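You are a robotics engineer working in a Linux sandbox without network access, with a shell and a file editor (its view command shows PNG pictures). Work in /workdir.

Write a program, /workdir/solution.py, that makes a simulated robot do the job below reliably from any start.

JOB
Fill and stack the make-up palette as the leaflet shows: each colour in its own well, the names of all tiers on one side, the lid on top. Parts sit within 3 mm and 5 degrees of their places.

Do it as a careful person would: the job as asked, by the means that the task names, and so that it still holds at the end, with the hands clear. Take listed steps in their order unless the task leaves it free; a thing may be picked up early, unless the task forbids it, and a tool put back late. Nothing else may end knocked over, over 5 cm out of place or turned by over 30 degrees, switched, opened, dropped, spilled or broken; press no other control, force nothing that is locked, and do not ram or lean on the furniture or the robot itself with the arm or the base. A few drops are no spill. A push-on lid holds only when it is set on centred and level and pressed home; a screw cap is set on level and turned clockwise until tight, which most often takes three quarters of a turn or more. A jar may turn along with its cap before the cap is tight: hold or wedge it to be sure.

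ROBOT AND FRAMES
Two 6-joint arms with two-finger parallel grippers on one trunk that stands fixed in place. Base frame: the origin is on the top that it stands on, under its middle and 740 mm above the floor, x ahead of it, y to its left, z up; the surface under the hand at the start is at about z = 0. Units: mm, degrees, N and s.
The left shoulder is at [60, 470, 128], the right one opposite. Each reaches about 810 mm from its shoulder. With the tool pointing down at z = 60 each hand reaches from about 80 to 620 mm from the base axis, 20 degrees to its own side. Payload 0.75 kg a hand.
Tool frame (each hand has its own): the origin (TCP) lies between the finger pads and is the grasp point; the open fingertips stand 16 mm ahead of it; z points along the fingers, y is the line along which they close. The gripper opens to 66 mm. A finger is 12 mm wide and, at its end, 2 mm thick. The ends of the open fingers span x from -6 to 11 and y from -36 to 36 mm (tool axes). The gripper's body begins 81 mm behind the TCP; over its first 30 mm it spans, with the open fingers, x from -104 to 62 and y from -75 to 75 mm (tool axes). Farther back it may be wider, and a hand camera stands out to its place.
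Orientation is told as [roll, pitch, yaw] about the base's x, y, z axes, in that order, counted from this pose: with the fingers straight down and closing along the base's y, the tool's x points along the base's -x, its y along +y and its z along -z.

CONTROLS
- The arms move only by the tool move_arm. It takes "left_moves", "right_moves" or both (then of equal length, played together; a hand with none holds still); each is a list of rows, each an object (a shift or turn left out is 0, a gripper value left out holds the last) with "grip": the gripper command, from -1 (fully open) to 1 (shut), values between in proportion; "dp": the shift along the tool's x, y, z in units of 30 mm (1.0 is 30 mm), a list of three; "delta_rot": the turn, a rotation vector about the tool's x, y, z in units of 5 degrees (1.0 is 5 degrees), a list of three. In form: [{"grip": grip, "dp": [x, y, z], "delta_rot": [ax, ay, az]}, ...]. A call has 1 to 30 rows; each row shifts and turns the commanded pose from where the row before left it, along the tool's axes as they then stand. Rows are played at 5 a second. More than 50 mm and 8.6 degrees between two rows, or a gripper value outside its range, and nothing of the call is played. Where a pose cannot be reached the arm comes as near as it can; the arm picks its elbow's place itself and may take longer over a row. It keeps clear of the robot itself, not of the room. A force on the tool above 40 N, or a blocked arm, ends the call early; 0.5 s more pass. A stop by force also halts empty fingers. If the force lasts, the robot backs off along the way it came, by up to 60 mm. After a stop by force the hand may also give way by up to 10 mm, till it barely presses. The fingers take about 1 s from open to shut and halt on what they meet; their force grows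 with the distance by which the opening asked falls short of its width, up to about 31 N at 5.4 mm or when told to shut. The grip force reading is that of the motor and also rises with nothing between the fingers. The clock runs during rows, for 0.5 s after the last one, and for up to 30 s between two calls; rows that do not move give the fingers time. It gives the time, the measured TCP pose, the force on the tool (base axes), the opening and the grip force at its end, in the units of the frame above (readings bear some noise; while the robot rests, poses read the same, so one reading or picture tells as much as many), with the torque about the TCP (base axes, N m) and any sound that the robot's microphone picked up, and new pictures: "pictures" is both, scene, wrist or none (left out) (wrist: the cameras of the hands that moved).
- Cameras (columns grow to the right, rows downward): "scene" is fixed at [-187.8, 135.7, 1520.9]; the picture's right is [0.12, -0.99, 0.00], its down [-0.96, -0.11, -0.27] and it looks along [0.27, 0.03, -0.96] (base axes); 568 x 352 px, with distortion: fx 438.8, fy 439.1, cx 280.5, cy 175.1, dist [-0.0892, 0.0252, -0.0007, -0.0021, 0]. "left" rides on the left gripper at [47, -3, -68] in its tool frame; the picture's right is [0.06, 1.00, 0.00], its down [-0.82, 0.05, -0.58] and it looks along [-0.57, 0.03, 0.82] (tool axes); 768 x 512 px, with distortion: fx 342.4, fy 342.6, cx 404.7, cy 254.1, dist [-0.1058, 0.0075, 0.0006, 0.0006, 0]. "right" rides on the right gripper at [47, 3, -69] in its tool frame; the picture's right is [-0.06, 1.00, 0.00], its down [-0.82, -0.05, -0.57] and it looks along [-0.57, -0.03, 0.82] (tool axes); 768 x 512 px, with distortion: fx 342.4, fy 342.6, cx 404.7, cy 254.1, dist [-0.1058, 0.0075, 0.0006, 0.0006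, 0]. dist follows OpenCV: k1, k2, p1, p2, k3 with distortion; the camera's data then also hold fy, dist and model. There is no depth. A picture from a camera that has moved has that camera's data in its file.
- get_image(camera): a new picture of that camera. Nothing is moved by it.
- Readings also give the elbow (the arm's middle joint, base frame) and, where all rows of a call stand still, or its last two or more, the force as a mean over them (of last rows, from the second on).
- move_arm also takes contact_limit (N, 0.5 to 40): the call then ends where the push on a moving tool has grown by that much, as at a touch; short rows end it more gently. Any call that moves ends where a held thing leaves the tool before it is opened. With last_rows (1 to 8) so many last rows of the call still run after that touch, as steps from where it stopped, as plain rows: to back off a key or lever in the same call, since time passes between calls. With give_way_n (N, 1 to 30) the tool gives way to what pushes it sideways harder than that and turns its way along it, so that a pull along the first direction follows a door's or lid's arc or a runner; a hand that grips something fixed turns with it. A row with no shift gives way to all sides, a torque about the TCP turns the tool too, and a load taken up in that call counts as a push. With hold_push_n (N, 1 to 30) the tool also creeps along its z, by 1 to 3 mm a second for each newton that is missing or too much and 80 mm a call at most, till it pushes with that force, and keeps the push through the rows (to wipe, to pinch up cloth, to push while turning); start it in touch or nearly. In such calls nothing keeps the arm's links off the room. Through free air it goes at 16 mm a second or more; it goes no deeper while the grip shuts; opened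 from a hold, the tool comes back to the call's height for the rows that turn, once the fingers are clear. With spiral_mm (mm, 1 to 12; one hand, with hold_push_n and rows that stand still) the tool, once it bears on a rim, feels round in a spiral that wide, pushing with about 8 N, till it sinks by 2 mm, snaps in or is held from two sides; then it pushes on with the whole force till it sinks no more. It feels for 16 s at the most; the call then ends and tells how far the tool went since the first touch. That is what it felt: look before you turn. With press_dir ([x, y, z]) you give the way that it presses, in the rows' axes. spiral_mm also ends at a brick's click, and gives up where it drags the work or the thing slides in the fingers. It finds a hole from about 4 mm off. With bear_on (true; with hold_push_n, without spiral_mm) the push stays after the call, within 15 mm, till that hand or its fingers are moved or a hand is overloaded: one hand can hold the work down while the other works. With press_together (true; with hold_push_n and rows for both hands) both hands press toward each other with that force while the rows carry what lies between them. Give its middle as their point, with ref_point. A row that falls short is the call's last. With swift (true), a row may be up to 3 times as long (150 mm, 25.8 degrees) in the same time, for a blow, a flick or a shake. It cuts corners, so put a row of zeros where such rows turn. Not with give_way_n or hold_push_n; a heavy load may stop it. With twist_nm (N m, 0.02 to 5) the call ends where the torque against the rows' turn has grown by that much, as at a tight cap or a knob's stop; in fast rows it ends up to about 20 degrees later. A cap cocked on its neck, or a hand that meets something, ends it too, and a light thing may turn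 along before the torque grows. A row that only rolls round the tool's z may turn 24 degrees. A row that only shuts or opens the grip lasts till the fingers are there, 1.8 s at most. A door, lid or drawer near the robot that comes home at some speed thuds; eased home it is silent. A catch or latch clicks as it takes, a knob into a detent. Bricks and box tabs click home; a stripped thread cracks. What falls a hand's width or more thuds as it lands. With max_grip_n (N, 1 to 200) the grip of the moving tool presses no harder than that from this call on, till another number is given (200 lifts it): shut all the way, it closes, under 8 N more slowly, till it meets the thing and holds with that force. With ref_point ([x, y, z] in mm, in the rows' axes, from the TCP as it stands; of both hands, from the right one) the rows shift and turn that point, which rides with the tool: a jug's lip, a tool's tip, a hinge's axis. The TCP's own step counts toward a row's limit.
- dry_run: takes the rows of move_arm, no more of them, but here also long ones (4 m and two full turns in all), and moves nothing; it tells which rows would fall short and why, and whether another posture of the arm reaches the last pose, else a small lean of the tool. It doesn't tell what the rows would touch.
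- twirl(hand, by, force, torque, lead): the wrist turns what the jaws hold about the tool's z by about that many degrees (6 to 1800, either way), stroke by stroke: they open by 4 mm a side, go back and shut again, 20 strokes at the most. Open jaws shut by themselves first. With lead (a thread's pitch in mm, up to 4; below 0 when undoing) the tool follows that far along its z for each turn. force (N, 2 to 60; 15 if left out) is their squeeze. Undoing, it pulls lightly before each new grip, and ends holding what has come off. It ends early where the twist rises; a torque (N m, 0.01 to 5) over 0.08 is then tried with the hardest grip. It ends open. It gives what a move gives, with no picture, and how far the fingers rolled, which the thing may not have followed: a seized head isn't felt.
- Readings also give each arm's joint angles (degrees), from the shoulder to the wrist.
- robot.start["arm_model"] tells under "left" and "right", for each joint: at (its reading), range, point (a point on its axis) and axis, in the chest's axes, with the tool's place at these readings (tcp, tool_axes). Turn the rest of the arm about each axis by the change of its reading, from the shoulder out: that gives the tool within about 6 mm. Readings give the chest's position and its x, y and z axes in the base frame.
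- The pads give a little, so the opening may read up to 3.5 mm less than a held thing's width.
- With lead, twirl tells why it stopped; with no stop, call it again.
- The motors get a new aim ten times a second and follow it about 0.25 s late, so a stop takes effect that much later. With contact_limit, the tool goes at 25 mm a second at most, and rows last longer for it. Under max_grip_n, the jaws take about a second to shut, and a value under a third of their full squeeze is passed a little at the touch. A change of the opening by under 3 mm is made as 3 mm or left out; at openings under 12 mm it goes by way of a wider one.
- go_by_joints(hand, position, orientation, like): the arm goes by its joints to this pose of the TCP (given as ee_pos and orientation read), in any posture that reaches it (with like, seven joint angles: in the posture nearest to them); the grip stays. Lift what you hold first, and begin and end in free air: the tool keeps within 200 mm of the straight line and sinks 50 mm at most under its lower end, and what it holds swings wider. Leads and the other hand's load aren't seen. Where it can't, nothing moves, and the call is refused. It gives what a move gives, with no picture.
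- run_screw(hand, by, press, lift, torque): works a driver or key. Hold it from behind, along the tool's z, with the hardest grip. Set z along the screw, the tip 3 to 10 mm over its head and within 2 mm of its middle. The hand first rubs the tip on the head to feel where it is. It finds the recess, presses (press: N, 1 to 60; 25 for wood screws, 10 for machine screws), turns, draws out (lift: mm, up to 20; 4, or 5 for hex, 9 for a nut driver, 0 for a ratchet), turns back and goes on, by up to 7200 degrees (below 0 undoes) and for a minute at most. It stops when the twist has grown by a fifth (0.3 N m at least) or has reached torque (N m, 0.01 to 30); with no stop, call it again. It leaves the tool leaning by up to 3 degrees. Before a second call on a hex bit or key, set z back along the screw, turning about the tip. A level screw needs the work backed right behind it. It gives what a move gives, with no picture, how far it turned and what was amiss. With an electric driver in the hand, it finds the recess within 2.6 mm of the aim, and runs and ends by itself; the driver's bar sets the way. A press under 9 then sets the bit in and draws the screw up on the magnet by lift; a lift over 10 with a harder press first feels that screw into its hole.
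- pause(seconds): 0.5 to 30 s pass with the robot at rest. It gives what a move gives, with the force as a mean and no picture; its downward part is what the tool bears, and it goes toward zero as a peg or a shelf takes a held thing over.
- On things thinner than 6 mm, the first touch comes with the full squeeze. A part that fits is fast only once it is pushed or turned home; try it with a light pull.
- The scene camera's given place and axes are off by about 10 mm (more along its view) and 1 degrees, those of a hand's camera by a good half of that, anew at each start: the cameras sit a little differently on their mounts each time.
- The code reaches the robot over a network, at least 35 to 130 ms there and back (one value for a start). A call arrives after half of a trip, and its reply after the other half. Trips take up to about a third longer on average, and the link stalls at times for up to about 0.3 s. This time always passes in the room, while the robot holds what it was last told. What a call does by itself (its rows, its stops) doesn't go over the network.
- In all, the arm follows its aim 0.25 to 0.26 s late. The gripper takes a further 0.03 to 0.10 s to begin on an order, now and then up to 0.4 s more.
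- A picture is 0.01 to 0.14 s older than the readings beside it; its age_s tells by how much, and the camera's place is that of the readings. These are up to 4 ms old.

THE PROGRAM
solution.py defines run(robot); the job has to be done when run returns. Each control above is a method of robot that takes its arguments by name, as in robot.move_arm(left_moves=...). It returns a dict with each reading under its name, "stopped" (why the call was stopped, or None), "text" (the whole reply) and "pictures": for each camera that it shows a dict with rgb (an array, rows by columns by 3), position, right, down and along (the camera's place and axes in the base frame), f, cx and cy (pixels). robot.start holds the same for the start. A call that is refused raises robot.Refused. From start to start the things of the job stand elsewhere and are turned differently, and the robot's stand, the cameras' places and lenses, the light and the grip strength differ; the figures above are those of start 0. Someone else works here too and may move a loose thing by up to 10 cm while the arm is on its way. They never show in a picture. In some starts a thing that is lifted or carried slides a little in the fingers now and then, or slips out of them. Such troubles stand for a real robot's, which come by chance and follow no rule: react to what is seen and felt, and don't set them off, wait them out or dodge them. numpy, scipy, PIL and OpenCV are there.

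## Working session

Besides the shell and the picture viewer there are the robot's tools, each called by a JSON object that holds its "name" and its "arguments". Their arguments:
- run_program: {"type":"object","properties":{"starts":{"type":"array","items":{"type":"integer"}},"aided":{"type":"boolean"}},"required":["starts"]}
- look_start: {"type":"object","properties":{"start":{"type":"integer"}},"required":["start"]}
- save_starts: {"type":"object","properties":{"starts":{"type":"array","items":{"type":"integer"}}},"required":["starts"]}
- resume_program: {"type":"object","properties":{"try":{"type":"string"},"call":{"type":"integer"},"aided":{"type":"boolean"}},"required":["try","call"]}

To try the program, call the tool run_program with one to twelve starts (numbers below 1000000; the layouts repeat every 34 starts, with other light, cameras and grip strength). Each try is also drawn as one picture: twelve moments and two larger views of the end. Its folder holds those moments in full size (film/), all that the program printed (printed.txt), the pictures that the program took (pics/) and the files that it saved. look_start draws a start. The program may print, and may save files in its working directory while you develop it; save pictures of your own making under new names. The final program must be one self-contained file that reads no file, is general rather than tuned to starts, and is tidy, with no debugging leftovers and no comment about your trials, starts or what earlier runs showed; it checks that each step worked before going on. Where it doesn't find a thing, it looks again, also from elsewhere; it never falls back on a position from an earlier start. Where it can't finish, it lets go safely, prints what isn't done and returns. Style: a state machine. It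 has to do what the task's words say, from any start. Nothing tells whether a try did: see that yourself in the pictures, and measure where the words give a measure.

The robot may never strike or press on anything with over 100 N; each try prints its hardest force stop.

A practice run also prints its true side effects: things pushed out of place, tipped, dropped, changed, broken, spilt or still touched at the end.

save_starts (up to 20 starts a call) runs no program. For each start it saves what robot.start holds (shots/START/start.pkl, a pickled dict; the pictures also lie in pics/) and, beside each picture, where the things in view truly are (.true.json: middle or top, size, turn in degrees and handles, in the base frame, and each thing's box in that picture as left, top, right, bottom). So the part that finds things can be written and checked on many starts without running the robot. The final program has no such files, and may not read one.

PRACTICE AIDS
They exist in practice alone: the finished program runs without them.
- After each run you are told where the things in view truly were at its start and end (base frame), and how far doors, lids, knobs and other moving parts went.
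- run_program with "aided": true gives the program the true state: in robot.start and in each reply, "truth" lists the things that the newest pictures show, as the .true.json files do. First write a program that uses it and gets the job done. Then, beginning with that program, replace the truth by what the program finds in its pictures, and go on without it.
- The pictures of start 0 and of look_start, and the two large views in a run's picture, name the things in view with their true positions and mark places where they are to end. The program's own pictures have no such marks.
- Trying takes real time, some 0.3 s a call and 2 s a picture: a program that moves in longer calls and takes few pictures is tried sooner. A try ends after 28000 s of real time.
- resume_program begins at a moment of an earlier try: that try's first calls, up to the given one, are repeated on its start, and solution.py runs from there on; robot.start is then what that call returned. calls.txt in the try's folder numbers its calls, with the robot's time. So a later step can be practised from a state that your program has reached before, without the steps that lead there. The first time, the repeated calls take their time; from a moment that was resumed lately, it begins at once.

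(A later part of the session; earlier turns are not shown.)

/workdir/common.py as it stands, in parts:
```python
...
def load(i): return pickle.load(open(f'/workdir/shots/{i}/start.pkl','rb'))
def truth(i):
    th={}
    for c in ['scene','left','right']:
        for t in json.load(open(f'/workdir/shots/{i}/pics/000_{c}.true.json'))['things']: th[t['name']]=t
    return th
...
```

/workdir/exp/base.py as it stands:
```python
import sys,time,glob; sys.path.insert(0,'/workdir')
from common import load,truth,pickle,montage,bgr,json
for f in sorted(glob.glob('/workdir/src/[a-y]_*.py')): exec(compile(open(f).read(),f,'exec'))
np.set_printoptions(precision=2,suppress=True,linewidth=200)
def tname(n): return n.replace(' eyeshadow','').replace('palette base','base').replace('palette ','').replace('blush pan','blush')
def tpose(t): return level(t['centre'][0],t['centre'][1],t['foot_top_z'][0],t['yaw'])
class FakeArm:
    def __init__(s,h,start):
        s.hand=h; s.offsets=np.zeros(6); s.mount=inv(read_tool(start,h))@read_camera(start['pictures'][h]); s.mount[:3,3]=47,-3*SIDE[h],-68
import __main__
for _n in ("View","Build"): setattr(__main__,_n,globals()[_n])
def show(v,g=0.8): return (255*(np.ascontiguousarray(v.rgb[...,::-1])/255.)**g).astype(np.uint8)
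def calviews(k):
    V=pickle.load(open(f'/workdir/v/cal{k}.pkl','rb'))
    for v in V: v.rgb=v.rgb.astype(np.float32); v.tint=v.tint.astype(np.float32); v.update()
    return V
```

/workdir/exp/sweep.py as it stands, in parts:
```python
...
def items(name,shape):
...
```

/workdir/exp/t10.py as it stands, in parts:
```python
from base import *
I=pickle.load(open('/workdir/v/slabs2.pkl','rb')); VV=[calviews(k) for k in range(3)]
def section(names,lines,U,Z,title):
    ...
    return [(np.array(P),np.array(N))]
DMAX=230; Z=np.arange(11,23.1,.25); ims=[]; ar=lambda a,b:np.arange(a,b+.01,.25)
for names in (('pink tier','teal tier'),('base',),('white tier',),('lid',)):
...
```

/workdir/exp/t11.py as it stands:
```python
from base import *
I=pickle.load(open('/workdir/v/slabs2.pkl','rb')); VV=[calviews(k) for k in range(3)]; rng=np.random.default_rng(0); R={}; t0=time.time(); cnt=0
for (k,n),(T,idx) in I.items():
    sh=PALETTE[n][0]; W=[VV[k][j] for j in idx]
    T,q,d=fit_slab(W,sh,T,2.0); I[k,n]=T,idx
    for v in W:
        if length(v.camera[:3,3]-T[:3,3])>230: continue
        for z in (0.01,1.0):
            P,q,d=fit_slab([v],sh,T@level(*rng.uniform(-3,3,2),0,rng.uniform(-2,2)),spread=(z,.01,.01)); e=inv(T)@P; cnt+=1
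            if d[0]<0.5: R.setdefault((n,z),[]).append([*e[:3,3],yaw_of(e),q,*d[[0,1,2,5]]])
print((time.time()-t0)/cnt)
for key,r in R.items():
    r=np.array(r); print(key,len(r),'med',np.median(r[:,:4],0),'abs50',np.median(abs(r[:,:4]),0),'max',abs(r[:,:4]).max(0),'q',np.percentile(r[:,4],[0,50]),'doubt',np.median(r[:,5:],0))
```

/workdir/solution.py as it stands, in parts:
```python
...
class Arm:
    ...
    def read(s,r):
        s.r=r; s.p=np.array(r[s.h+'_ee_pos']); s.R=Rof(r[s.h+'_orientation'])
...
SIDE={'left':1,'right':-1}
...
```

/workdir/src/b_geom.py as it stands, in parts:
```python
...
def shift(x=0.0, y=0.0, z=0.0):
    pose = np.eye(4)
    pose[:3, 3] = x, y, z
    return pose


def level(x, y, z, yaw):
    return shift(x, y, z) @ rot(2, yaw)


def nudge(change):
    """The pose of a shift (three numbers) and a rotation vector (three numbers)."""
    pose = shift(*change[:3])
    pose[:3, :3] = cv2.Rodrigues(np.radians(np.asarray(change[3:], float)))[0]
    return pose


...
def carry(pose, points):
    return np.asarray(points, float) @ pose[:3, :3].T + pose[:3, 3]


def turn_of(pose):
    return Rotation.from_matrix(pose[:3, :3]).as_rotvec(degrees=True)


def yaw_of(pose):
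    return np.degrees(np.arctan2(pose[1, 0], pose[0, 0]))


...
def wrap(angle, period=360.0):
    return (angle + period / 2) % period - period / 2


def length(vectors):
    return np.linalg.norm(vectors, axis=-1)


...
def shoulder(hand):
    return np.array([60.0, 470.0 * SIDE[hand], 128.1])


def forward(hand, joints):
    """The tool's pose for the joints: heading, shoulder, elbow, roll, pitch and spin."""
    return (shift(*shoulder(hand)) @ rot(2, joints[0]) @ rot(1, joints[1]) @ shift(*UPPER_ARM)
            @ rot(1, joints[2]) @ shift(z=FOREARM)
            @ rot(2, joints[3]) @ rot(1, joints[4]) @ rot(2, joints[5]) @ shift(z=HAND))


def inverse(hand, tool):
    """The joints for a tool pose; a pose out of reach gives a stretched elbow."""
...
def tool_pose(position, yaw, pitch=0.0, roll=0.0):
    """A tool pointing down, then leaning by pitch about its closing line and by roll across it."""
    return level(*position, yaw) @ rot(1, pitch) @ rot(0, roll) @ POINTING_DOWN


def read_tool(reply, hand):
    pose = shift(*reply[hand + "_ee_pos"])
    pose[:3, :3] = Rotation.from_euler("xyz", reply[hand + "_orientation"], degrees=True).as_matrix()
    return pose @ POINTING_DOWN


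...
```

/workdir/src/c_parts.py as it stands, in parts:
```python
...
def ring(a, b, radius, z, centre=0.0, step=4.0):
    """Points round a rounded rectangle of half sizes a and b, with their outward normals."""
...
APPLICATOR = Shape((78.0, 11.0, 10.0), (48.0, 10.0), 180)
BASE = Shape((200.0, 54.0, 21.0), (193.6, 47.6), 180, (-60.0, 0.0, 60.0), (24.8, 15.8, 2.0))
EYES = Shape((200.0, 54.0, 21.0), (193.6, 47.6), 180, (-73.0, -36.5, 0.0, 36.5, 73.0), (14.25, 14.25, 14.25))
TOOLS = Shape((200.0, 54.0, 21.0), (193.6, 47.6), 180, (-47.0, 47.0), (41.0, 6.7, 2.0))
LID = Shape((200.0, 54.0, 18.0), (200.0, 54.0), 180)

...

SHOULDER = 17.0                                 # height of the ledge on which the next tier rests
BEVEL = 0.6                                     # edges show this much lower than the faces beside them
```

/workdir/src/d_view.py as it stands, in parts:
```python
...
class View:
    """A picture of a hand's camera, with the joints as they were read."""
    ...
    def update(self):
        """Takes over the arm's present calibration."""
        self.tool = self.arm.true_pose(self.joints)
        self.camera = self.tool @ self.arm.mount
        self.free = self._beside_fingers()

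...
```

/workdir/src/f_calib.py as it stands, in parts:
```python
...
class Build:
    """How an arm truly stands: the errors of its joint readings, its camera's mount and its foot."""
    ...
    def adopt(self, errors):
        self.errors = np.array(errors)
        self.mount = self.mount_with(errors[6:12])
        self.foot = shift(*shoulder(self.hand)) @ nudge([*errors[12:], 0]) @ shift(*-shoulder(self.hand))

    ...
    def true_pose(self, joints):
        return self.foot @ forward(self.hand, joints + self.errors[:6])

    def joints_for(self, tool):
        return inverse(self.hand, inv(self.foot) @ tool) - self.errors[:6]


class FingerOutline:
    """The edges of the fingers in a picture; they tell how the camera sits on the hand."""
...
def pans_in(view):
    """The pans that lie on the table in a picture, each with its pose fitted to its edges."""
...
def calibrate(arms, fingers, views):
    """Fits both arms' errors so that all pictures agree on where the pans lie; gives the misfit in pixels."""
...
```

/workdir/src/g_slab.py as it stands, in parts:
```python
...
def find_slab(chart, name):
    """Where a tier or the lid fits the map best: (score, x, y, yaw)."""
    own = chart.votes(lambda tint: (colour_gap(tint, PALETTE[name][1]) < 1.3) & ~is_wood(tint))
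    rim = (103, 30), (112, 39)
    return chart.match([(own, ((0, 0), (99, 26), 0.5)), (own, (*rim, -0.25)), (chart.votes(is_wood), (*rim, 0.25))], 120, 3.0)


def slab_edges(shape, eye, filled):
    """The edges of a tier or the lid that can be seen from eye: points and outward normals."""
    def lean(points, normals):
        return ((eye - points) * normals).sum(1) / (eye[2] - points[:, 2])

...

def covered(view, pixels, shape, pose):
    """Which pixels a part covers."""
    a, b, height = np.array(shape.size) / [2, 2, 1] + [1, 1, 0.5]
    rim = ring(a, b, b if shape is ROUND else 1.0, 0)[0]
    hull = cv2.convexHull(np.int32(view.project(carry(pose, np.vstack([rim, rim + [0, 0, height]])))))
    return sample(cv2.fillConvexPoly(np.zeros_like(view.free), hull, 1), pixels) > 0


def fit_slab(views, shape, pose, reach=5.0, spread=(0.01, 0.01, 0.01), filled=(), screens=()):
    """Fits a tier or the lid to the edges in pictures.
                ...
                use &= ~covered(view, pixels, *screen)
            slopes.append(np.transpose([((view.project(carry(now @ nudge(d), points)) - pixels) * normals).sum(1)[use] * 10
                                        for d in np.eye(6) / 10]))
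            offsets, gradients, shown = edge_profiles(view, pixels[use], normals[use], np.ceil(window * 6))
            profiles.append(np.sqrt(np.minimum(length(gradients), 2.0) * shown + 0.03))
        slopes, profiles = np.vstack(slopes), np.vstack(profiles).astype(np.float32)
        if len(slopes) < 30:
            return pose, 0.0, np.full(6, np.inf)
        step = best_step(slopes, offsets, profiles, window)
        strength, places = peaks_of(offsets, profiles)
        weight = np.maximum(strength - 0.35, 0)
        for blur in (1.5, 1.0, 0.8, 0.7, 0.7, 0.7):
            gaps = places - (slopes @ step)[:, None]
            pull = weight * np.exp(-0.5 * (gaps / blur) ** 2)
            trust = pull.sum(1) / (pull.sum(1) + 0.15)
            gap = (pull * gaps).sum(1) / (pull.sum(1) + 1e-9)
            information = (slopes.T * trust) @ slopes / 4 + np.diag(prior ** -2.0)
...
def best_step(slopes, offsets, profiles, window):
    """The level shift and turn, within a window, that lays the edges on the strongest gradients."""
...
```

```bash
cd /workdir; cat > src/h_arm.py <<'E'

# -------------------------------------------------------------------------------------------- arms

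JOINT_RANGE = np.array([(-165, 165), (-95, 68), (17, 168), (-120, 120), (14, 123), (-168, 168)], float)


class Blocked(Exception):
    """A move ended early."""


def in_range(joints):
    """The least distance of any joint from the end of its range."""
    return min((joints - JOINT_RANGE[:, 0]).min(), (JOINT_RANGE[:, 1] - joints).min())


def between(hand, start, end, step=40.0):
    """Tool poses on the way from start to end, such that the wrist does not wind past its stop."""
    def heading(point):
        return np.degrees(np.arctan2(*(point - shoulder(hand))[1::-1]))

    def describe(pose):
        yaw, pitch, roll = Rotation.from_matrix((pose @ POINTING_DOWN)[:3, :3]).as_euler("ZYX", degrees=True)
        return np.r_[pose[:3, 3], wrap(yaw - heading(pose[:3, 3])), pitch, roll]

    a, b = describe(start), describe(end)
    dense = a + np.linspace(0, 1, 201)[:, None] * (b - a)
    for centre, keep_off in ((shoulder(hand)[:2], 190.0), (np.zeros(2), 190.0)):
        out = dense[:, :2] - centre
        least = np.linspace(min(length(out[0]), keep_off), min(length(out[-1]), keep_off), len(out))
        dense[:, :2] = centre + out * np.maximum(least / length(out), 1)[:, None]
    dense[:, 3] += np.unwrap([heading(row[:3]) for row in dense], period=360)
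    change = np.diff(dense, axis=0)
    effort = np.r_[0, np.cumsum(np.maximum(length(change[:, :3]) / step, length(change[:, 3:]) / 7.5) + 1e-9)]
    marks = np.linspace(0, effort[-1], int(np.ceil(effort[-1])) + 1)[1:]
    rows = np.transpose([np.interp(marks, effort, column) for column in dense.T])
    return [tool_pose(row[:3], *row[3:]) for row in rows]


class Arm(Build):
    """One arm. Its methods take true tool poses; aim is the pose last commanded, as the robot reads it."""

    def __init__(self, robot, hand):
        super().__init__(hand, robot.start)
        self.robot, self.reply = robot, robot.start
        self.aim = read_tool(self.reply, hand)

    @property
    def joints(self):
        return inverse(self.hand, read_tool(self.reply, self.hand))

    @property
    def tool(self):
        return self.true_pose(self.joints)

    @property
    def opening(self):
        return self.reply[self.hand + "_width"]

    @property
    def goal(self):
        return self.true_pose(inverse(self.hand, self.aim))

    def anchor(self):
        """Makes the commanded pose known again by commanding the pose that the arm is in."""
        self.aim = read_tool(self.reply, self.hand)
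        self.reply = self.robot.go_by_joints(hand=self.hand, position=self.reply[self.hand + "_ee_pos"],
                                             orientation=self.reply[self.hand + "_orientation"])

    def _play(self, rows, picture=False, **options):
        for first in range(0, len(rows), 30):
            last = first + 30 >= len(rows)
            self.reply = self.robot.move_arm(**{self.hand + "_moves": rows[first:first + 30]}, **options,
                                             pictures="wrist" if picture and last else "none")
            if self.reply["stopped"]:
                reason = self.reply["stopped"]
                self.anchor()
                raise Blocked(reason)
        return View(self, self.reply) if picture else None

    def go(self, *poses, step=40.0, wait=0, picture=False, opening=None):
        """Moves through the poses; with picture, gives a View at the end."""
        rows = []
        for pose in poses:
            for aim in between(self.hand, self.aim, forward(self.hand, self.joints_for(pose)), step):
                change = inv(self.aim) @ aim
                rows.append({"dp": (change[:3, 3] / 30).tolist(), "delta_rot": (turn_of(change) / 5).tolist()})
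                self.aim = aim
        if opening is not None:
            rows[0]["grip"] = 1 - 2 * opening / FULL_OPENING
        return self._play(rows + [{}] * (wait + 2 * picture), picture)

    def grip(self, opening, force=200, picture=False):
        return self._play([{"grip": 1 - 2 * opening / FULL_OPENING}, {}], picture, max_grip_n=force)

    def look(self):
        self.reply = self.robot.get_image(camera=self.hand)
        return View(self, self.reply)

    def miss(self, target):
        """The shift and the turn, in the base's axes, that would take the tool to target."""
        return target[:3, 3] - self.tool[:3, 3], turn_of(target @ inv(self.tool))

    def steer(self, move, turn=(0, 0, 0), **options):
        """Shifts and turns the commanded pose, in the base's axes."""
        goal = self.goal
        return self.go(shift(*goal[:3, 3]) @ nudge([*move, *turn]) @ shift(*-goal[:3, 3]) @ goal, **options)

    def settle(self, target, aside=0.4, above=1.0, askew=1.0, tries=10):
        """Works the tool toward target against the joints' friction; tells whether it got there."""
        for _ in range(tries):
            move, turn = self.miss(target)
            if length(move[:2]) < aside and -above < move[2] < 1.5 * above and length(turn) < askew:
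                return True
            self.steer(move * [0.8, 0.8, 0.7], turn * 0.6 * (length(turn) > askew / 2))
        return False

E
cat > exp/devtail.py <<'E'

# ===== development harness =====
import pickle as _pickle, sys as _sys, time as _time, traceback as _tb
class _Rec:
    def __init__(s,robot):
        s._r=robot; s.start=robot.start; s.Refused=robot.Refused; s.f=open('log.pk','wb'); s.n=0; s.put('start',{},robot.start)
    def put(s,name,k,r):
        d=dict(r); s.last=r
        if d.get('pictures'): d['pictures']={c:dict(p,rgb=cv2.imencode('.png',p['rgb'])[1]) for c,p in d['pictures'].items()}
        _pickle.dump((name,k,d),s.f); s.f.flush()
    def __getattr__(s,name):
        def call(**k):
            try: r=getattr(s._r,name)(**k)
            except s.Refused as e: s.put(name,k,{'refused':str(e)}); s.n+=1; print('  REFUSED',name,e); raise
            s.n+=1; s.put(name,k,r)
            if r.get('stopped'): print('  STOPPED',s.n,r['stopped'])
            return r
        return call
def _tname(n): return n.replace(' eyeshadow','').replace('palette base','base').replace('palette ','').replace('blush pan','blush')
def _truth(r): return {_tname(t['name']):t for t in r.get('truth',[])}
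_run=run
def run(robot):
    np.set_printoptions(precision=2,suppress=True,linewidth=200)
    old=_sys.stdout; _sys.stdout=open('out.txt','w',buffering=1); t0=_time.time(); rec=_Rec(robot); globals()['REC']=rec
    try: _run(rec)
    except Exception: _tb.print_exc(file=_sys.stdout); print(_tb.format_exc()[-600:],file=old)
    _sys.stdout=old; print('calls',rec.n,'real',round(_time.time()-t0)); print(open('out.txt').read()[-250:])
E
cat > mk.sh <<'E'
#!/bin/bash
# mk.sh [experiment file]  -> solution.py with the dev harness; mk.sh final -> tidy program
cd /workdir
if [ "$1" = final ]; then cat src/*.py > solution.py
elif [ -n "$1" ]; then cat src/[a-y]_*.py "$@" exp/devtail.py > solution.py
else cat src/*.py exp/devtail.py > solution.py; fi
python -m py_compile solution.py
E
chmod +x mk.sh
cat >> exp/base.py <<'E'
def readlog(run):
    f=open(glob.glob(f'/workdir/runs/{run}*/log.pk')[0],'rb'); L=[]
    while True:
        try: L.append(pickle.load(f))
        except EOFError: return L
def unpack(r):
    r=dict(r)
    if r.get('pictures'): r['pictures']={c:dict(p,rgb=cv2.imdecode(p['rgb'],1)) for c,p in r['pictures'].items()}
    return r
E
cat > exp/xs.py <<'E'
SURVEY=[(5,330,250,0,10,0),(35,330,250,-70,-15,0),(35,400,200,60,0,15),(0,420,230,120,-15,0),(-20,450,200,-130,10,-12),(-30,470,180,0,-15,0),(-45,480,200,-80,15,0),(-50,480,150,70,0,15),(-70,400,200,-10,15,10),(-60,300,230,-50,0,-15),(-40,330,260,150,15,0),(-25,330,130,-20,20,-10),(-40,420,110,-150,0,0),(-55,500,110,100,-10,0)]
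def survey_pose(hand,heading,radius,z,spin,pitch,roll):
    s=SIDE[hand]; p=carry(shift(*shoulder(hand)[:2])@rot(2,s*heading),[radius,0,z]); return tool_pose(p,s*(heading+spin),pitch,s*roll)
def setup(robot):
    arms={h:Arm(robot,h) for h in SIDE}; views=[]; fingers=[]
    for a in arms.values():
        a.anchor(); a.go(survey_pose(a.hand,10,260,260,0,0,0))
    for a in arms.values():
        V=[]
        for s in SURVEY:
            T=survey_pose(a.hand,*s); V.append(a.go(T,picture=True))
        a.go(survey_pose(a.hand,10,260,260,0,0,0))
        F=max((FingerOutline(v) for v in V[:3]),key=lambda f:f.quality); e=a.errors; e[6:12]=F.change; a.adopt(e); fingers.append(F)
        for v in V: v.update()
        views+=V
    e=calibrate(list(arms.values()),fingers,views)
    for h,a in arms.items(): print(h,len(e[h]),np.percentile(e[h],[50,90,100]),a.errors)
    pans={}
    for v in views:
        for n,p in pans_in(v): pans.setdefault(n,[]).append(p)
    poses={n:min(P,key=lambda p:sum(min(length(p[:3,3]-q[:3,3]),10) for q in P)) for n,P in pans.items()}
    poses={n:level(*p[:2,3],0,yaw_of(p)) for n,p in poses.items()}
    chart=Map(views,20)
    for n in ('base','pink tier','teal tier','white tier','lid'):
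        sc,x,y,yaw=find_slab(chart,n); T=level(x,y,0,yaw); W=sorted(views,key=lambda v:length(v.camera[:3,3]-T[:3,3]))[:8]
        poses[n],q,d=fit_slab(W,PALETTE[n][0],T); print(n,sc,q,poses[n][:2,3],yaw_of(poses[n]))
    print({n:len(P) for n,P in pans.items()})
    return arms,poses,views
E
cat > exp/x1.py <<'E'
def run(robot):
    arms,poses,views=setup(robot); rng=np.random.default_rng(1); tags=[]
    for n in ('base','pink tier','teal tier','white tier','lid'):
        P=poses[n]; a=min(arms.values(),key=lambda a:length(shoulder(a.hand)-P[:3,3])); k=0
        if length(P[:2,3])<230: print('skip',n); continue
        cands=[]
        while len(cands)<16:
            c=carry(P,[rng.uniform(-80,80),rng.uniform(-20,20),rng.uniform(52,75)]); T=tool_pose(c,rng.uniform(-180,180),rng.uniform(-20,20))
            T=T@shift(-rng.uniform(0,35)); T[2,3]=c[2]
            if in_range(a.joints_for(T))>2 and length(T[:2,3])>200 and T[0,3]<470 and length(T[:2,3]-shoulder(a.hand)[:2])>240: cands.append(T)
        cands.sort(key=lambda T:a.joints_for(T)[5]); a.go(shift(z=80)@cands[0])
        for T in cands: a.go(T,picture=True); tags.append((robot.n,n,a.hand))
        a.go(shift(z=80)@T,survey_pose(a.hand,10,260,260,0,0,0))
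    # heights by touch
    a=arms['left']
    a.go(shift(z=100)@tool_pose(poses['base'][:3,3],0),opening=0)
    for n,off in (('base',(30,0)),('base',(0,0)),('base',(0,50)),('pink tier',(18.25,18)),('pink tier',(0,0)),('pink tier',(0,50)),('red pan',(0,0))):
        P=poses[n]; c=carry(P,[*off,0]); T=max((tool_pose(c+[0,0,60],yaw_of(P)+d)@shift(-3.5) for d in (90,270)),key=lambda T:in_range(a.joints_for(T)))
        a.go(shift(z=30)@T,T); a.settle(T); zs=[]
        for i in range(30):
            move,_=a.miss(T); a.steer([*move[:2]*0.7,-3]); zs.append(a.tool[2,3]-TIP)
            if len(zs)>3 and zs[-3]-zs[-1]<1.0: break
        print(n,off,np.array(zs[-6:]),a.tool[:2,3]-T[:2,3]); a.go(shift(z=30)@T)
    # the gripper from aside
    a.go(tool_pose([300,100,120],0),opening=40); b=arms['right']
    for yaw in (0,90):
        a.go(tool_pose([300,100,120],yaw-90*(yaw>0)*2)); b.go(tool_pose([300,-200,170],90,-50),picture=True); tags.append((robot.n,'gripper','right',a.tool))
    _pickle.dump((tags,poses,{h:a.errors for h,a in arms.items()}),open('x.pkl','wb'))
E
python - <<'E'
import sys; sys.path.insert(0,'/workdir/exp')
from base import *
exec(open('/workdir/exp/xs.py').read())
for s in SURVEY: T=survey_pose('left',*s); q=inverse('left',T); print(T[:3,3].round(),q.round(),round(in_range(q)))
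print(inverse('right',tool_pose([300,-200,170],90,-50)))
for i in (1,2,5,7): print(i,{k:v['centre'][:2] for k,v in truth(i).items() if 'palette' in k})
E
./mk.sh exp/xs.py exp/x1.py
```

```text
[389. 499. 250.] [  5.   1.  85.  -0. 104.  -0.] 19
[330. 659. 250.] [ 44.  -8.  96. -15.  89.  79.] 34
[388. 699. 200.] [ 32.  17.  74.   7. 103. -63.] 20
[480. 470. 230.] [  -6.   18.   67.   12.  104. -124.] 19
[483. 316. 200.] [-27.  21.  68.  15.  96. 123.] 27
[467. 235. 180.] [-30.  12.  85.   0.  68.  -0.] 54
[399. 131. 200.] [-51.  28.  57.  15.  99.  76.] 24
[369. 102. 150.] [-52.  37.  51.   5. 107. -71.] 16
[197.  94. 200.] [-76.  17.  74.  11. 103.   7.] 20
[210. 210. 230.] [-54.  -4.  95.  -9. 101.  55.] 22
[313. 258. 260.] [ -35.  -14.  100.   -9.   81. -144.] 24
[359. 331. 130.] [-24.  12.  96.  -2.  94.  20.] 29
[382. 200. 110.] [-40.  15.  93.   0.  72. 150.] 18
[347.  60. 110.] [ -59.   32.   66.   10.   84. -105.] 36
[ 25.99 -11.41 128.3   58.53  53.83 -96.77]
1 {'palette base': [296.0, 161.0], 'pink palette tier': [208.0, 392.0], 'teal palette tier': [323.0, 382.0]}
2 {'palette base': [353.0, 26.0], 'pink palette tier': [202.0, 276.0], 'teal palette tier': [355.0, 310.0]}
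5 {'palette base': [311.0, -62.0], 'pink palette tier': [237.0, 309.0], 'teal palette tier': [398.0, 271.0]}
7 {'palette base': [320.0, -37.0], 'pink palette tier': [255.0, 187.0], 'teal palette tier': [345.0, 258.0]}
```

{"name": "run_program", "arguments": {"starts": [2], "aided": true}}

```text
start 2: the program ran to its end; ended at 461 s after 236 calls; force stops 1, the hardest at 45 N; side effects: sp warm is still touched; picture: runs/009_start2/film.png
truly, at the start (base frame, mm): palette base middle [353.0, 26.0, 11.0], turned 88.0 degrees; pink blush pan middle [520.0, 47.0, 5.0], turned -70.0 degrees; beige blush pan middle [497.0, 189.0, 5.0], turned -72.0 degrees; orange blush pan middle [517.0, 378.0, 5.0], turned 25.0 degrees; pink palette tier middle [202.0, 276.0, 11.0], turned -25.0 degrees; cream eyeshadow pan middle [279.0, 116.0, 6.0], turned 38.0 degrees; yellow eyeshadow pan middle [613.0, -223.0, 6.0], turned -86.0 degrees; orange eyeshadow pan middle [422.0, 258.0, 6.0], turned 84.0 degrees; red eyeshadow pan middle [196.0, -17.0, 6.0], turned 63.0 degrees; brown eyeshadow pan middle [424.0, 210.0, 6.0], turned 170.0 degrees; teal palette tier middle [355.0, 310.0, 11.0], turned -90.0 degrees; silver eyeshadow pan middle [505.0, -136.0, 6.0], turned 39.0 degrees; green eyeshadow pan middle [430.0, -14.0, 6.0], turned 38.0 degrees; blue eyeshadow pan middle [477.0, 122.0, 6.0], turned 6.0 degrees; purple eyeshadow pan middle [481.0, 274.0, 6.0], turned -33.0 degrees; black eyeshadow pan middle [489.0, -48.0, 6.0], turned 62.0 degrees
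truly, at the end (base frame, mm): palette base middle [370.0, 51.0, 11.0], turned 77.0 degrees; pink blush pan middle [520.0, 47.0, 5.0], turned -70.0 degrees; beige blush pan middle [497.0, 189.0, 5.0], turned -72.0 degrees; orange blush pan middle [517.0, 378.0, 5.0], turned 25.0 degrees; pink palette tier middle [203.0, 274.0, 11.0], turned -25.0 degrees; cream eyeshadow pan middle [279.0, 116.0, 6.0], turned 38.0 degrees; yellow eyeshadow pan middle [613.0, -223.0, 6.0], turned -86.0 degrees; orange eyeshadow pan middle [422.0, 258.0, 6.0], turned 84.0 degrees; red eyeshadow pan middle [196.0, -17.0, 6.0], turned 63.0 degrees; brown eyeshadow pan middle [424.0, 210.0, 6.0], turned 170.0 degrees; teal palette tier middle [355.0, 310.0, 11.0], turned -90.0 degrees; silver eyeshadow pan middle [505.0, -136.0, 6.0], turned 39.0 degrees; green eyeshadow pan middle [430.0, -14.0, 6.0], turned 38.0 degrees; blue eyeshadow pan middle [477.0, 122.0, 6.0], turned 6.0 degrees; purple eyeshadow pan middle [481.0, 274.0, 6.0], turned -33.0 degrees; black eyeshadow pan middle [489.0, -48.0, 6.0], turned 62.0 degrees
l[:3, 3]) @ nudge([*move, *turn]) @ shift(*-goal[:3, 3]) @ goal, **options)
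           ~~~~~~~^^^^^^^^^^^^^^^^^^^^^^^^^^^^^^^^^^^^^^^^^^^^^^^^^^^^^^^^^^^^^^^^^^^^^^^^^^^^^^^^^^^^^^
  File "solution.py", line 717, in go
    return self._play(rows + [{}] * (wait + 2 * picture), picture)
           ~~~~~~~~~~^^^^^^^^^^^^^^^^^^^^^^^^^^^^^^^^^^^^^^^^^^^^^
  File "solution.py", line 704, in _play
    raise Blocked(reason)
<run_path>.Blocked: stopped in row 1 (left hand): the force on the tool passed its limit at 45 N (the readings are from after the stop); the commanded pose is now the measured one

calls 236 real 331
^^
  File "solution.py", line 704, in _play
    raise Blocked(reason)
<run_path>.Blocked: stopped in row 1 (left hand): the force on the tool passed its limit at 45 N (the readings are from after the stop); the commanded pose is now the measured one
```

```bash
cd /workdir; head -c 3000 runs/009_start2/out.txt; head -5 runs/009_start2/calls.txt; ls runs/009_start2/pics | head -8
```

```text
left 45 [0.29 0.64 0.83] [ 1.38  0.16  0.18 -5.56 -0.64 -2.07 -2.7   8.41  7.62 -0.06  0.1   0.06  2.01  1.88  1.11 -0.22 -0.24]
right 17 [0.2  0.28 0.37] [  0.75   0.3   -0.23  -3.22   0.69  -0.04   5.62  -2.45 -13.92  -0.14  -0.12   0.18  -1.93  -1.56   0.23  -0.17  -0.14]
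base 0.5521578788757324 0.5122878347757247 [352.83  21.68] 87.06849528525329
pink tier 0.7842771410942078 0.6688586859911929 [204.07 272.69] 154.83030766475713
teal tier 0.8690503835678101 0.7135387906747641 [357.23 305.48] 89.65230086148186
white tier 0.9232214689254761 0.70575865928542 [ 166.56 -173.09] 121.20258393946304
lid 0.8716927766799927 0.7651070216416223 [ 321.95 -248.74] 99.45754154503821
{'brown pan': 8, 'orange pan': 8, 'beige blush': 6, 'orange blush': 3, 'blue pan': 7, 'purple pan': 6, 'cream pan': 8, 'green pan': 7, 'pink blush': 1, 'red pan': 6, 'black pan': 1, 'yellow pan': 4, 'silver pan': 4}
base (30, 0) [26.24 25.26 22.66 21.17 21.27 21.29] [ 0.27 -0.91]
base (0, 0) [28.31 23.32 22.54 21.17 21.17 21.16] [0.61 0.04]
base (0, 50) [9.96 6.86 4.59 0.99 0.19 0.13] [-0.26  0.17]
  STOPPED 235 stopped in row 1 (left hand): the force on the tool passed its limit at 45 N (the readings are from after the stop); the commanded pose is now the measured one
Traceback (most recent call last):
  File "solution.py", line 824, in run
    try: _run(rec)
         ~~~~^^^^^
  File "solution.py", line 792, in run
    move,_=a.miss(T); a.steer([*move[:2]*0.7,-3]); zs.append(a.tool[2,3]-TIP)
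                      ~~~~~~~^^^^^^^^^^^^^^^^^^^^
  File "solution.py", line 733, in steer
    return self.go(shift(*goal[:3, 3]) @ nudge([*move, *turn]) @ shift(*-goal[:3, 3]) @ goal, **options)
           ~~~~~~~^^^^^^^^^^^^^^^^^^^^^^^^^^^^^^^^^^^^^^^^^^^^^^^^^^^^^^^^^^^^^^^^^^^^^^^^^^^^^^^^^^^^^^
  File "solution.py", line 717, in go
    return self._play(rows + [{}] * (wait + 2 * picture), picture)
           ~~~~~~~~~~^^^^^^^^^^^^^^^^^^^^^^^^^^^^^^^^^^^^^^^^^^^^^
  File "solution.py", line 704, in _play
    raise Blocked(reason)
<run_path>.Blocked: stopped in row 1 (left hand): the force on the tool passed its limit at 45 N (the readings are from after the stop); the commanded pose is now the measured one
1 1.4 s go_by_joints
2 4.0 s move_arm
3 4.9 s go_by_joints
4 7.5 s move_arm
5 9.0 s move_arm
000_left.json
000_left.png
000_right.json
000_right.png
000_scene.json
000_scene.png
006_left.json
006_left.png
```

View /workdir/runs/009_start2/film.png

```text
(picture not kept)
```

```bash
cd /workdir; cat > exp/t12.py <<'E'
from base import *
L=readlog('009'); S=unpack(L[0][2])
A={h:Build(h,S) for h in SIDE}
V=[View(A[list(r['pictures'])[0]],unpack(r)) for n,k,r in L[1:] if r.get('pictures')]; TR=[{tname(t['name']):tpose(t) for t in r['truth']} for n,k,r in L[1:] if r.get('pictures')]
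F=[]
for h in SIDE:
    f=FingerOutline([v for v in V if v.arm is A[h]][0]); e=A[h].errors; e[6:12]=f.change; A[h].adopt(e); F.append(f)
for v in V: v.update()
e=calibrate(list(A.values()),F,V)
for h in A: print(h,len(e[h]),np.percentile(e[h],[50,90,100]),A[h].errors)
print(len(V),[i for i in range(1,len(V)) if 'base' in TR[i] and length(TR[i]['base'][:2,3]-[353,26])>5][:2])
I={}
for n,x,sl in (('base',(370,47,76),range(34,44)),('pink tier',(204,272.7,154.8),range(44,60)),('teal tier',(357.2,305.5,89.6),range(60,76)),('white tier',(166.6,-173.1,121.2),range(76,92)),('lid',(322,-248.7,99.4),range(92,108))):
    idx=[i for i in sl if i<len(V) and (n!='base' or length(TR[i].get('base',np.eye(4))[:2,3]-[370,51])<3)]
    T,q,d=fit_slab([V[i] for i in idx],PALETTE[n][0],level(x[0],x[1],0,x[2]),spread=(1,.01,.01)); print(n,len(idx),T[:3,3],yaw_of(T),q); T[2,3]=0; I[3,n]=T,idx
for v in V: v.rgb=v.rgb.astype(np.float16); v.tint=v.tint.astype(np.float16); v.free=None
pickle.dump(V,open(f'/workdir/v/cal3.pkl','wb')); pickle.dump(I,open('/workdir/v/slabs3.pkl','wb'))
E
cd exp; python t12.py; sed -e "s/slabs2.pkl/slabs3.pkl/; s/VV=\[calviews(k) for k in range(3)\]/VV={3:calviews(3)}/; s/DMAX=230/DMAX=190/; s/a,b+.01,.25/a,b+.01,.2/; s/11,23.1,.25/13,23.1,.2/" t10.py > t13.py; python t13.py
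```

```text
left 82 [0.42 0.93 1.27] [ 1.38  0.02  0.4  -5.57 -0.75 -2.12 -2.72  8.47  7.67 -0.05  0.06  0.08  2.01  1.44  1.62 -0.23 -0.15]
right 24 [0.29 0.64 0.76] [  0.74   0.14  -0.33  -3.19   0.9   -0.12   5.68  -2.36 -13.96  -0.18  -0.18   0.17  -1.95  -1.23  -1.43  -0.27  -0.12]
108 [14, 15]
base 10 [370.22  46.02  -0.45] 76.81973457495377 0.6722332711999137
pink tier 16 [203.32 272.73  -0.16] 154.76468593624668 0.6701570756312409
teal tier 16 [356.31 305.27  -0.53] 89.65241349025251 0.6751659948561781
white tier 16 [ 166.42 -172.73   -1.12] 121.34869477115929 0.7522805160458718
lid 16 [ 321.67 -248.57   -1.4 ] 99.50854089126096 0.8311000462727525
pink tier side 432 [(0.79, 27.2, 16.2), (0.68, 24.0, 20.4), (0.61, 23.2, 21.8), (0.4, 25.4, 13.4)]
end 196 [(0.78, 96.8, 20.8), (0.72, 99.6, 17.8), (0.38, 100.8, 13.0), (0.36, 93.0, 13.0)]
well 1471 [(0.8, 14.0, 20.4), (0.66, 15.0, 21.6), (0.57, 13.8, 17.0), (0.44, 12.4, 15.8)]
outer well end 100 [(0.85, 87.0, 20.4), (0.73, 87.0, 16.6), (0.6, 87.8, 21.8), (0.56, 86.6, 22.8)]
outer well start 111 [(0.6, 59.0, 20.4), (0.6, 58.2, 21.6), (0.5, 53.4, 14.0), (0.48, 53.0, 17.4)]
base side 152 [(0.78, 27.0, 16.8), (0.6, 23.8, 20.2), (0.54, 24.6, 19.2), (0.53, 22.8, 21.6)]
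end 56 [(0.85, 96.6, 20.8), (0.83, 98.2, 19.8), (0.42, 93.0, 15.2), (0.38, 93.0, 13.0)]
well y 203 [(0.75, 15.8, 19.8), (0.59, 16.4, 21.6), (0.59, 15.0, 17.6), (0.49, 17.0, 14.6)]
well out 46 [(0.87, 84.2, 20.6), (0.8, 84.4, 16.6), (0.79, 85.6, 15.8), (0.65, 81.2, 23.0)]
well x 78 [(0.74, 24.4, 20.4), (0.61, 24.4, 16.8), (0.58, 25.4, 21.6), (0.57, 35.6, 20.6)]
white tier side 242 [(0.86, 27.2, 15.6), (0.6, 24.0, 19.4), (0.52, 23.2, 20.8), (0.46, 24.8, 21.6)]
end 97 [(0.81, 100.0, 16.2), (0.69, 97.0, 20.0), (0.67, 96.0, 21.2), (0.41, 98.2, 22.8)]
well y 315 [(0.78, 6.8, 19.2), (0.63, 6.4, 16.2), (0.62, 7.6, 20.8), (0.51, 5.4, 22.8)]
well out 48 [(0.89, 87.6, 19.8), (0.61, 87.6, 16.0), (0.53, 89.4, 13.4), (0.53, 89.2, 14.8)]
well in 74 [(0.82, 6.4, 19.6), (0.63, 5.6, 21.0), (0.58, 6.6, 16.2), (0.44, 8.8, 21.8)]
lid side 257 [(0.89, 27.0, 16.0), (0.44, 28.4, 20.8), (0.42, 29.8, 17.0), (0.24, 24.2, 14.2)]
end 79 [(0.92, 100.2, 15.8), (0.43, 100.0, 23.0), (0.38, 102.6, 17.4), (0.38, 102.0, 18.2)]
```

View /workdir/v/a.png

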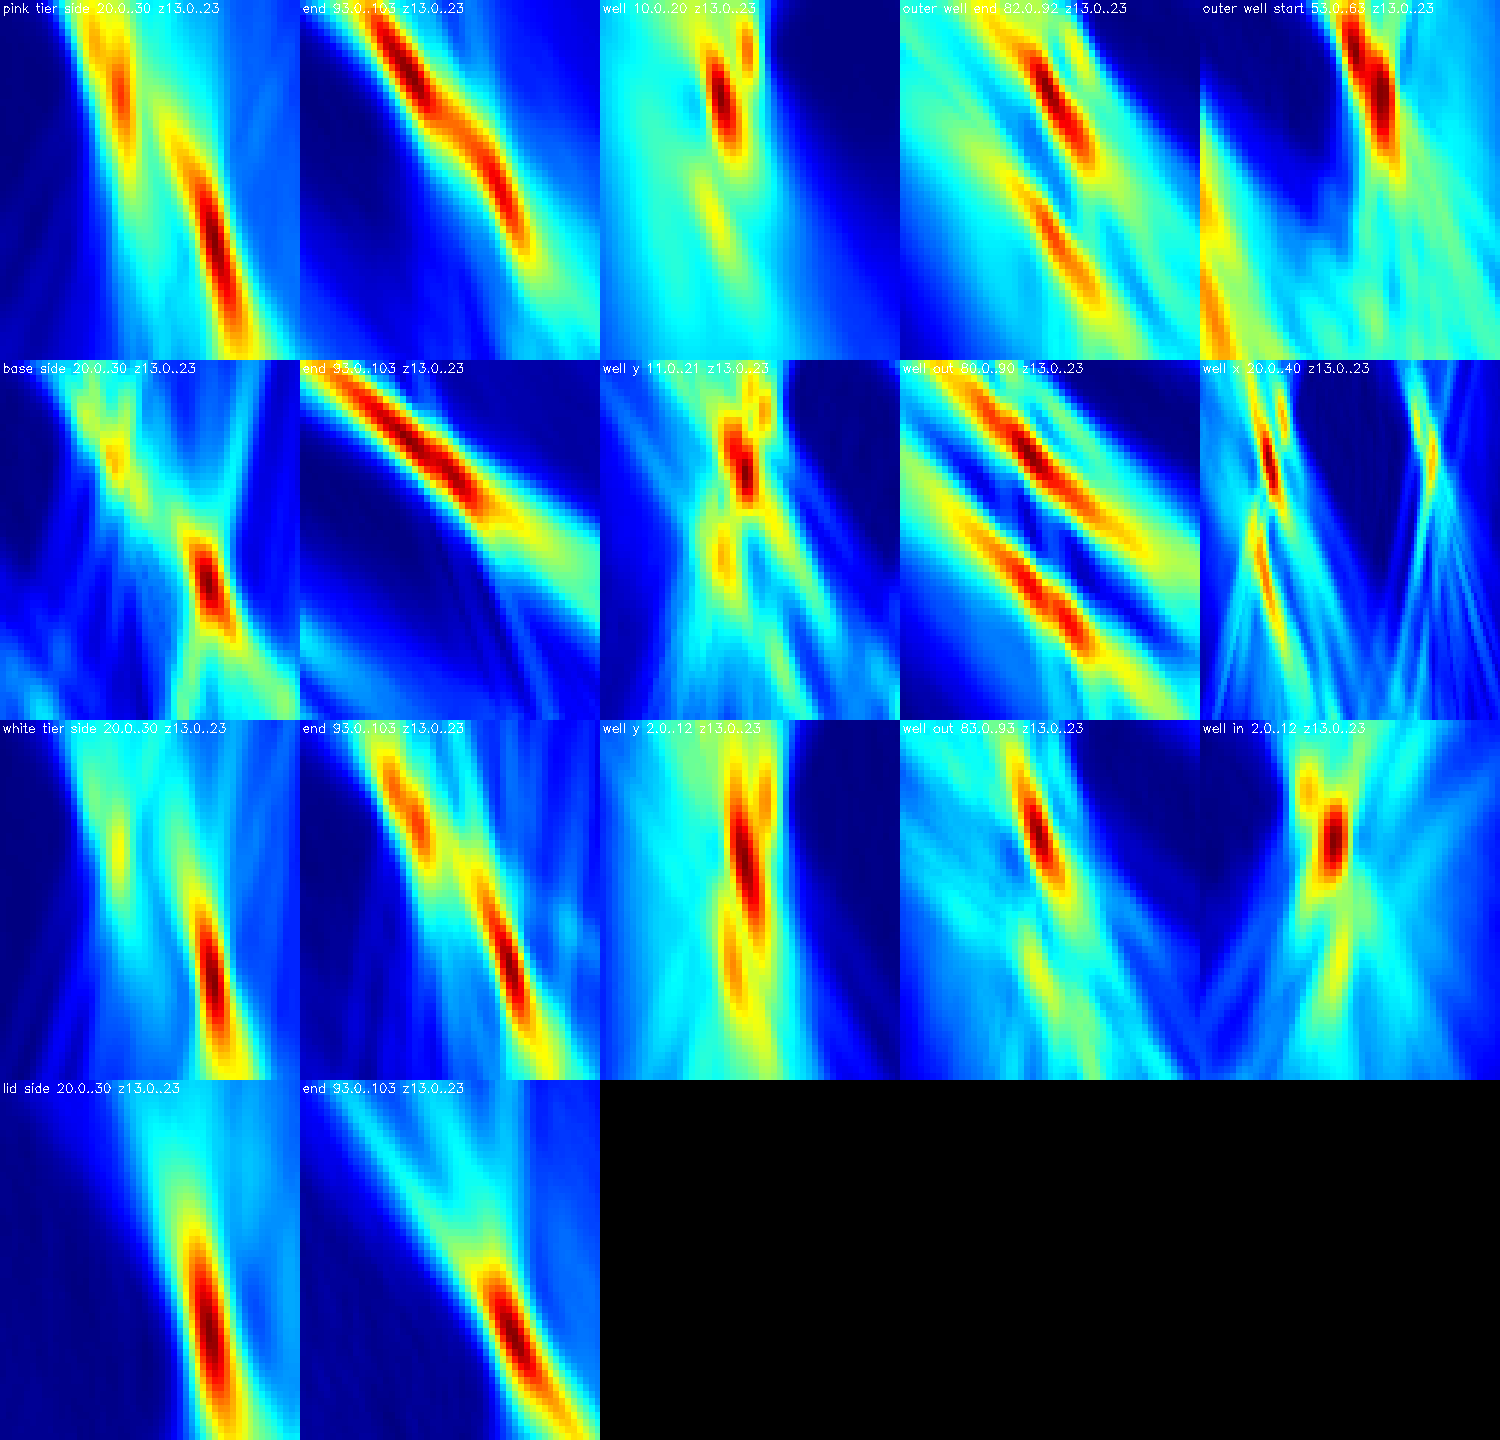

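```bash
cd /workdir; python - <<'E'
s=open('src/c_parts.py').read()
s=s.replace("(193.6, 47.6)","(194.0, 48.0)").replace("(24.8, 15.8, 2.0)","(24.5, 15.5, 1.5)").replace("(14.25, 14.25, 14.25)","(14.0, 14.0, 14.0)").replace("(41.0, 6.7, 2.0)","(40.6, 6.6, 1.5)").replace("(200.0, 54.0, 18.0)","(200.0, 54.0, 17.0)")
s=s.replace("BEVEL = 0.6                                     # edges show this much lower than the faces beside them","CHAMFER = 0.8")
s=s.replace("height of the ledge on which the next tier rests","height of a tier's ledge and of its wells' floors")
open('src/c_parts.py','w').write(s)
s=open('src/g_slab.py').read()
a=s.index("    def lean(points, normals):"); b=s.index("def covered")
s=s[:a]+'''    def seen(edge, least=-9.0, most=9.0):
        points, normals = edge
        lean = ((eye - points) * normals).sum(1) / (eye[2] - points[:, 2])
        return [array[(least < lean) & (lean < most)] for array in edge]

    (a, b), top = np.array(shape.face) / 2, shape.size[2]
    ledge = ring(shape.size[0] / 2, shape.size[1] / 2, 3.0, SHOULDER - 0.3)
    if not shape.wells:
        return ledge
    edges = [seen(ledge, least=-0.85), seen(ring(a, b, 2.0, SHOULDER), least=0.3),
             seen(ring(a, b, 2.0, top - CHAMFER), least=-1.0), ring(a - CHAMFER, b - CHAMFER, 2.0, top, step=6.0)]
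    for centre in set(shape.wells) - set(filled):
        edges += [seen(ring(*shape.well, top - CHAMFER, centre), most=1.0),
                  seen(ring(*shape.well, SHOULDER - 0.2, centre), most=-0.3),
                  ring(*np.array(shape.well) + CHAMFER, top, centre, step=6.0)]
    return [np.vstack(arrays) for arrays in zip(*edges)]


'''+s[b:]
open('src/g_slab.py','w').write(s)
s=open('src/h_arm.py').read()
s=s.replace('''                reason = self.reply["stopped"]
                self.anchor()
                raise Blocked(reason)''','''                self.aim = read_tool(self.reply, self.hand)
                raise Blocked(self.reply["stopped"])''')
open('src/h_arm.py','w').write(s)
s=open('exp/t11.py').read()
s=s.replace("VV=[calviews(k) for k in range(3)]","I.update(pickle.load(open('/workdir/v/slabs3.pkl','rb'))); VV=[calviews(k) for k in range(4)]").replace("T,q,d=fit_slab(W,sh,T,2.0)","T,q,d=fit_slab(W,sh,T,2.0,spread=(1,.3,.3)); print(k,n,T[2,3].round(2),end=';')").replace("for z in (0.01,1.0)","for z in (0.01,0.7)")
s=s.replace("R.setdefault((n,z),[])","R.setdefault((k==3,n,z),[])").replace("'med',np.median(r[:,:4],0),'abs50',np.median(abs(r[:,:4]),0)","'rms',np.sqrt(np.mean(r[:,:4]**2,0))").replace("for key,r in R.items():","for key,r in sorted(R.items()):")
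open('exp/t11.py','w').write(s)
E
cd exp; python t11.py
```

```text
bash:  2781 Killed                     python t11.py
```

```bash
cd /workdir; free -g | head -2; python - <<'E'
s=open('src/g_slab.py').read()
s=s.replace("        step = best_step(slopes, offsets, profiles, window)","        few = slice(None, None, len(slopes) // 400 + 1)\n        step = best_step(slopes[few], offsets, profiles[few], window)")
open('src/g_slab.py','w').write(s)
s=open('exp/t11.py').read()
s=s.replace("VV=[calviews(k) for k in range(4)]","VV={}").replace("    sh=PALETTE[n][0];","    if k not in VV: VV=W=None; VV={k:calviews(k)}\n    sh=PALETTE[n][0];")
open('exp/t11.py','w').write(s)
E
cd exp; python t11.py
```

```text
               total        used        free      shared  buff/cache   available
Mem:               3           0           3           0           0           3
0 base -0.74;0 pink tier -0.89;0 teal tier 0.07;0 white tier -0.23;0 lid 0.75;1 base -1.32;1 pink tier -1.11;1 teal tier -0.69;1 white tier -0.97;1 lid -1.07;2 base -1.05;2 pink tier -0.76;2 teal tier -0.66;2 white tier -0.83;2 lid -0.6;3 base -0.19;3 pink tier 0.15;3 teal tier -0.24;3 white tier -0.95;3 lid -0.74;0.039004934544594874
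(False, 'base', 0.01) 26 rms [0.34 0.31 0.   0.14] max [0.93 1.1  0.   0.37] q [0.58 0.68] doubt [0.17 0.13 0.01 0.17]
(False, 'base', 0.7) 26 rms [0.39 0.37 0.33 0.1 ] max [0.96 1.33 0.78 0.28] q [0.61 0.68] doubt [0.22 0.15 0.36 0.17]
(False, 'lid', 0.01) 8 rms [3.33 0.25 0.   0.11] max [5.51 0.43 0.   0.19] q [0.78 0.83] doubt [0.36 0.19 0.01 0.2 ]
(False, 'lid', 0.7) 7 rms [2.87 0.3  0.23 0.08] max [5.44 0.46 0.37 0.15] q [0.79 0.85] doubt [0.39 0.26 0.51 0.2 ]
(False, 'pink tier', 0.01) 14 rms [0.14 0.23 0.   0.1 ] max [0.37 0.5  0.   0.31] q [0.59 0.67] doubt [0.14 0.1  0.01 0.12]
(False, 'pink tier', 0.7) 14 rms [0.1  0.25 0.27 0.13] max [0.18 0.51 0.53 0.38] q [0.59 0.68] doubt [0.16 0.12 0.3  0.12]
(False, 'teal tier', 0.01) 8 rms [0.2  0.23 0.   0.07] max [0.39 0.53 0.   0.14] q [0.63 0.69] doubt [0.12 0.11 0.01 0.12]
(False, 'teal tier', 0.7) 8 rms [0.15 0.25 0.21 0.08] max [0.25 0.53 0.45 0.14] q [0.63 0.69] doubt [0.15 0.11 0.29 0.12]
(False, 'white tier', 0.01) 4 rms [0.3  0.29 0.   0.17] max [0.46 0.48 0.   0.31] q [0.7  0.71] doubt [0.36 0.11 0.01 0.16]
(False, 'white tier', 0.7) 4 rms [0.34 0.26 0.22 0.17] max [0.5  0.36 0.32 0.3 ] q [0.7  0.71] doubt [0.37 0.29 0.46 0.16]
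(True, 'base', 0.01) 10 rms [0.19 0.24 0.   0.1 ] max [0.35 0.55 0.   0.19] q [0.68 0.72] doubt [0.11 0.06 0.01 0.07]
(True, 'base', 0.7) 10 rms [0.17 0.27 0.24 0.09] max [0.25 0.59 0.46 0.19] q [0.67 0.72] doubt [0.12 0.08 0.16 0.07]
(True, 'lid', 0.01) 12 rms [0.19 0.12 0.   0.06] max [0.34 0.29 0.   0.13] q [0.84 0.85] doubt [0.33 0.15 0.01 0.16]
(True, 'lid', 0.7) 10 rms [0.16 0.16 0.2  0.06] max [0.23 0.29 0.4  0.13] q [0.85 0.86] doubt [0.35 0.18 0.4  0.15]
(True, 'pink tier', 0.01) 16 rms [0.1  0.14 0.   0.07] max [0.24 0.3  0.   0.14] q [0.65 0.7 ] doubt [0.1  0.1  0.01 0.13]
(True, 'pink tier', 0.7) 16 rms [0.1  0.13 0.13 0.07] max [0.16 0.3  0.24 0.13] q [0.65 0.7 ] doubt [0.1  0.11 0.21 0.13]
(True, 'teal tier', 0.01) 16 rms [0.13 0.11 0.   0.07] max [0.28 0.23 0.   0.15] q [0.64 0.72] doubt [0.1  0.08 0.01 0.1 ]
(True, 'teal tier', 0.7) 16 rms [0.1  0.1  0.17 0.07] max [0.2  0.18 0.3  0.15] q [0.65 0.72] doubt [0.11 0.11 0.19 0.1 ]
(True, 'white tier', 0.01) 16 rms [0.16 0.11 0.   0.09] max [0.3  0.21 0.   0.25] q [0.67 0.72] doubt [0.18 0.08 0.01 0.1 ]
(True, 'white tier', 0.7) 16 rms [0.2  0.1  0.17 0.08] max [0.38 0.21 0.29 0.24] q [0.67 0.72] doubt [0.2  0.11 0.32 0.1 ]
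```

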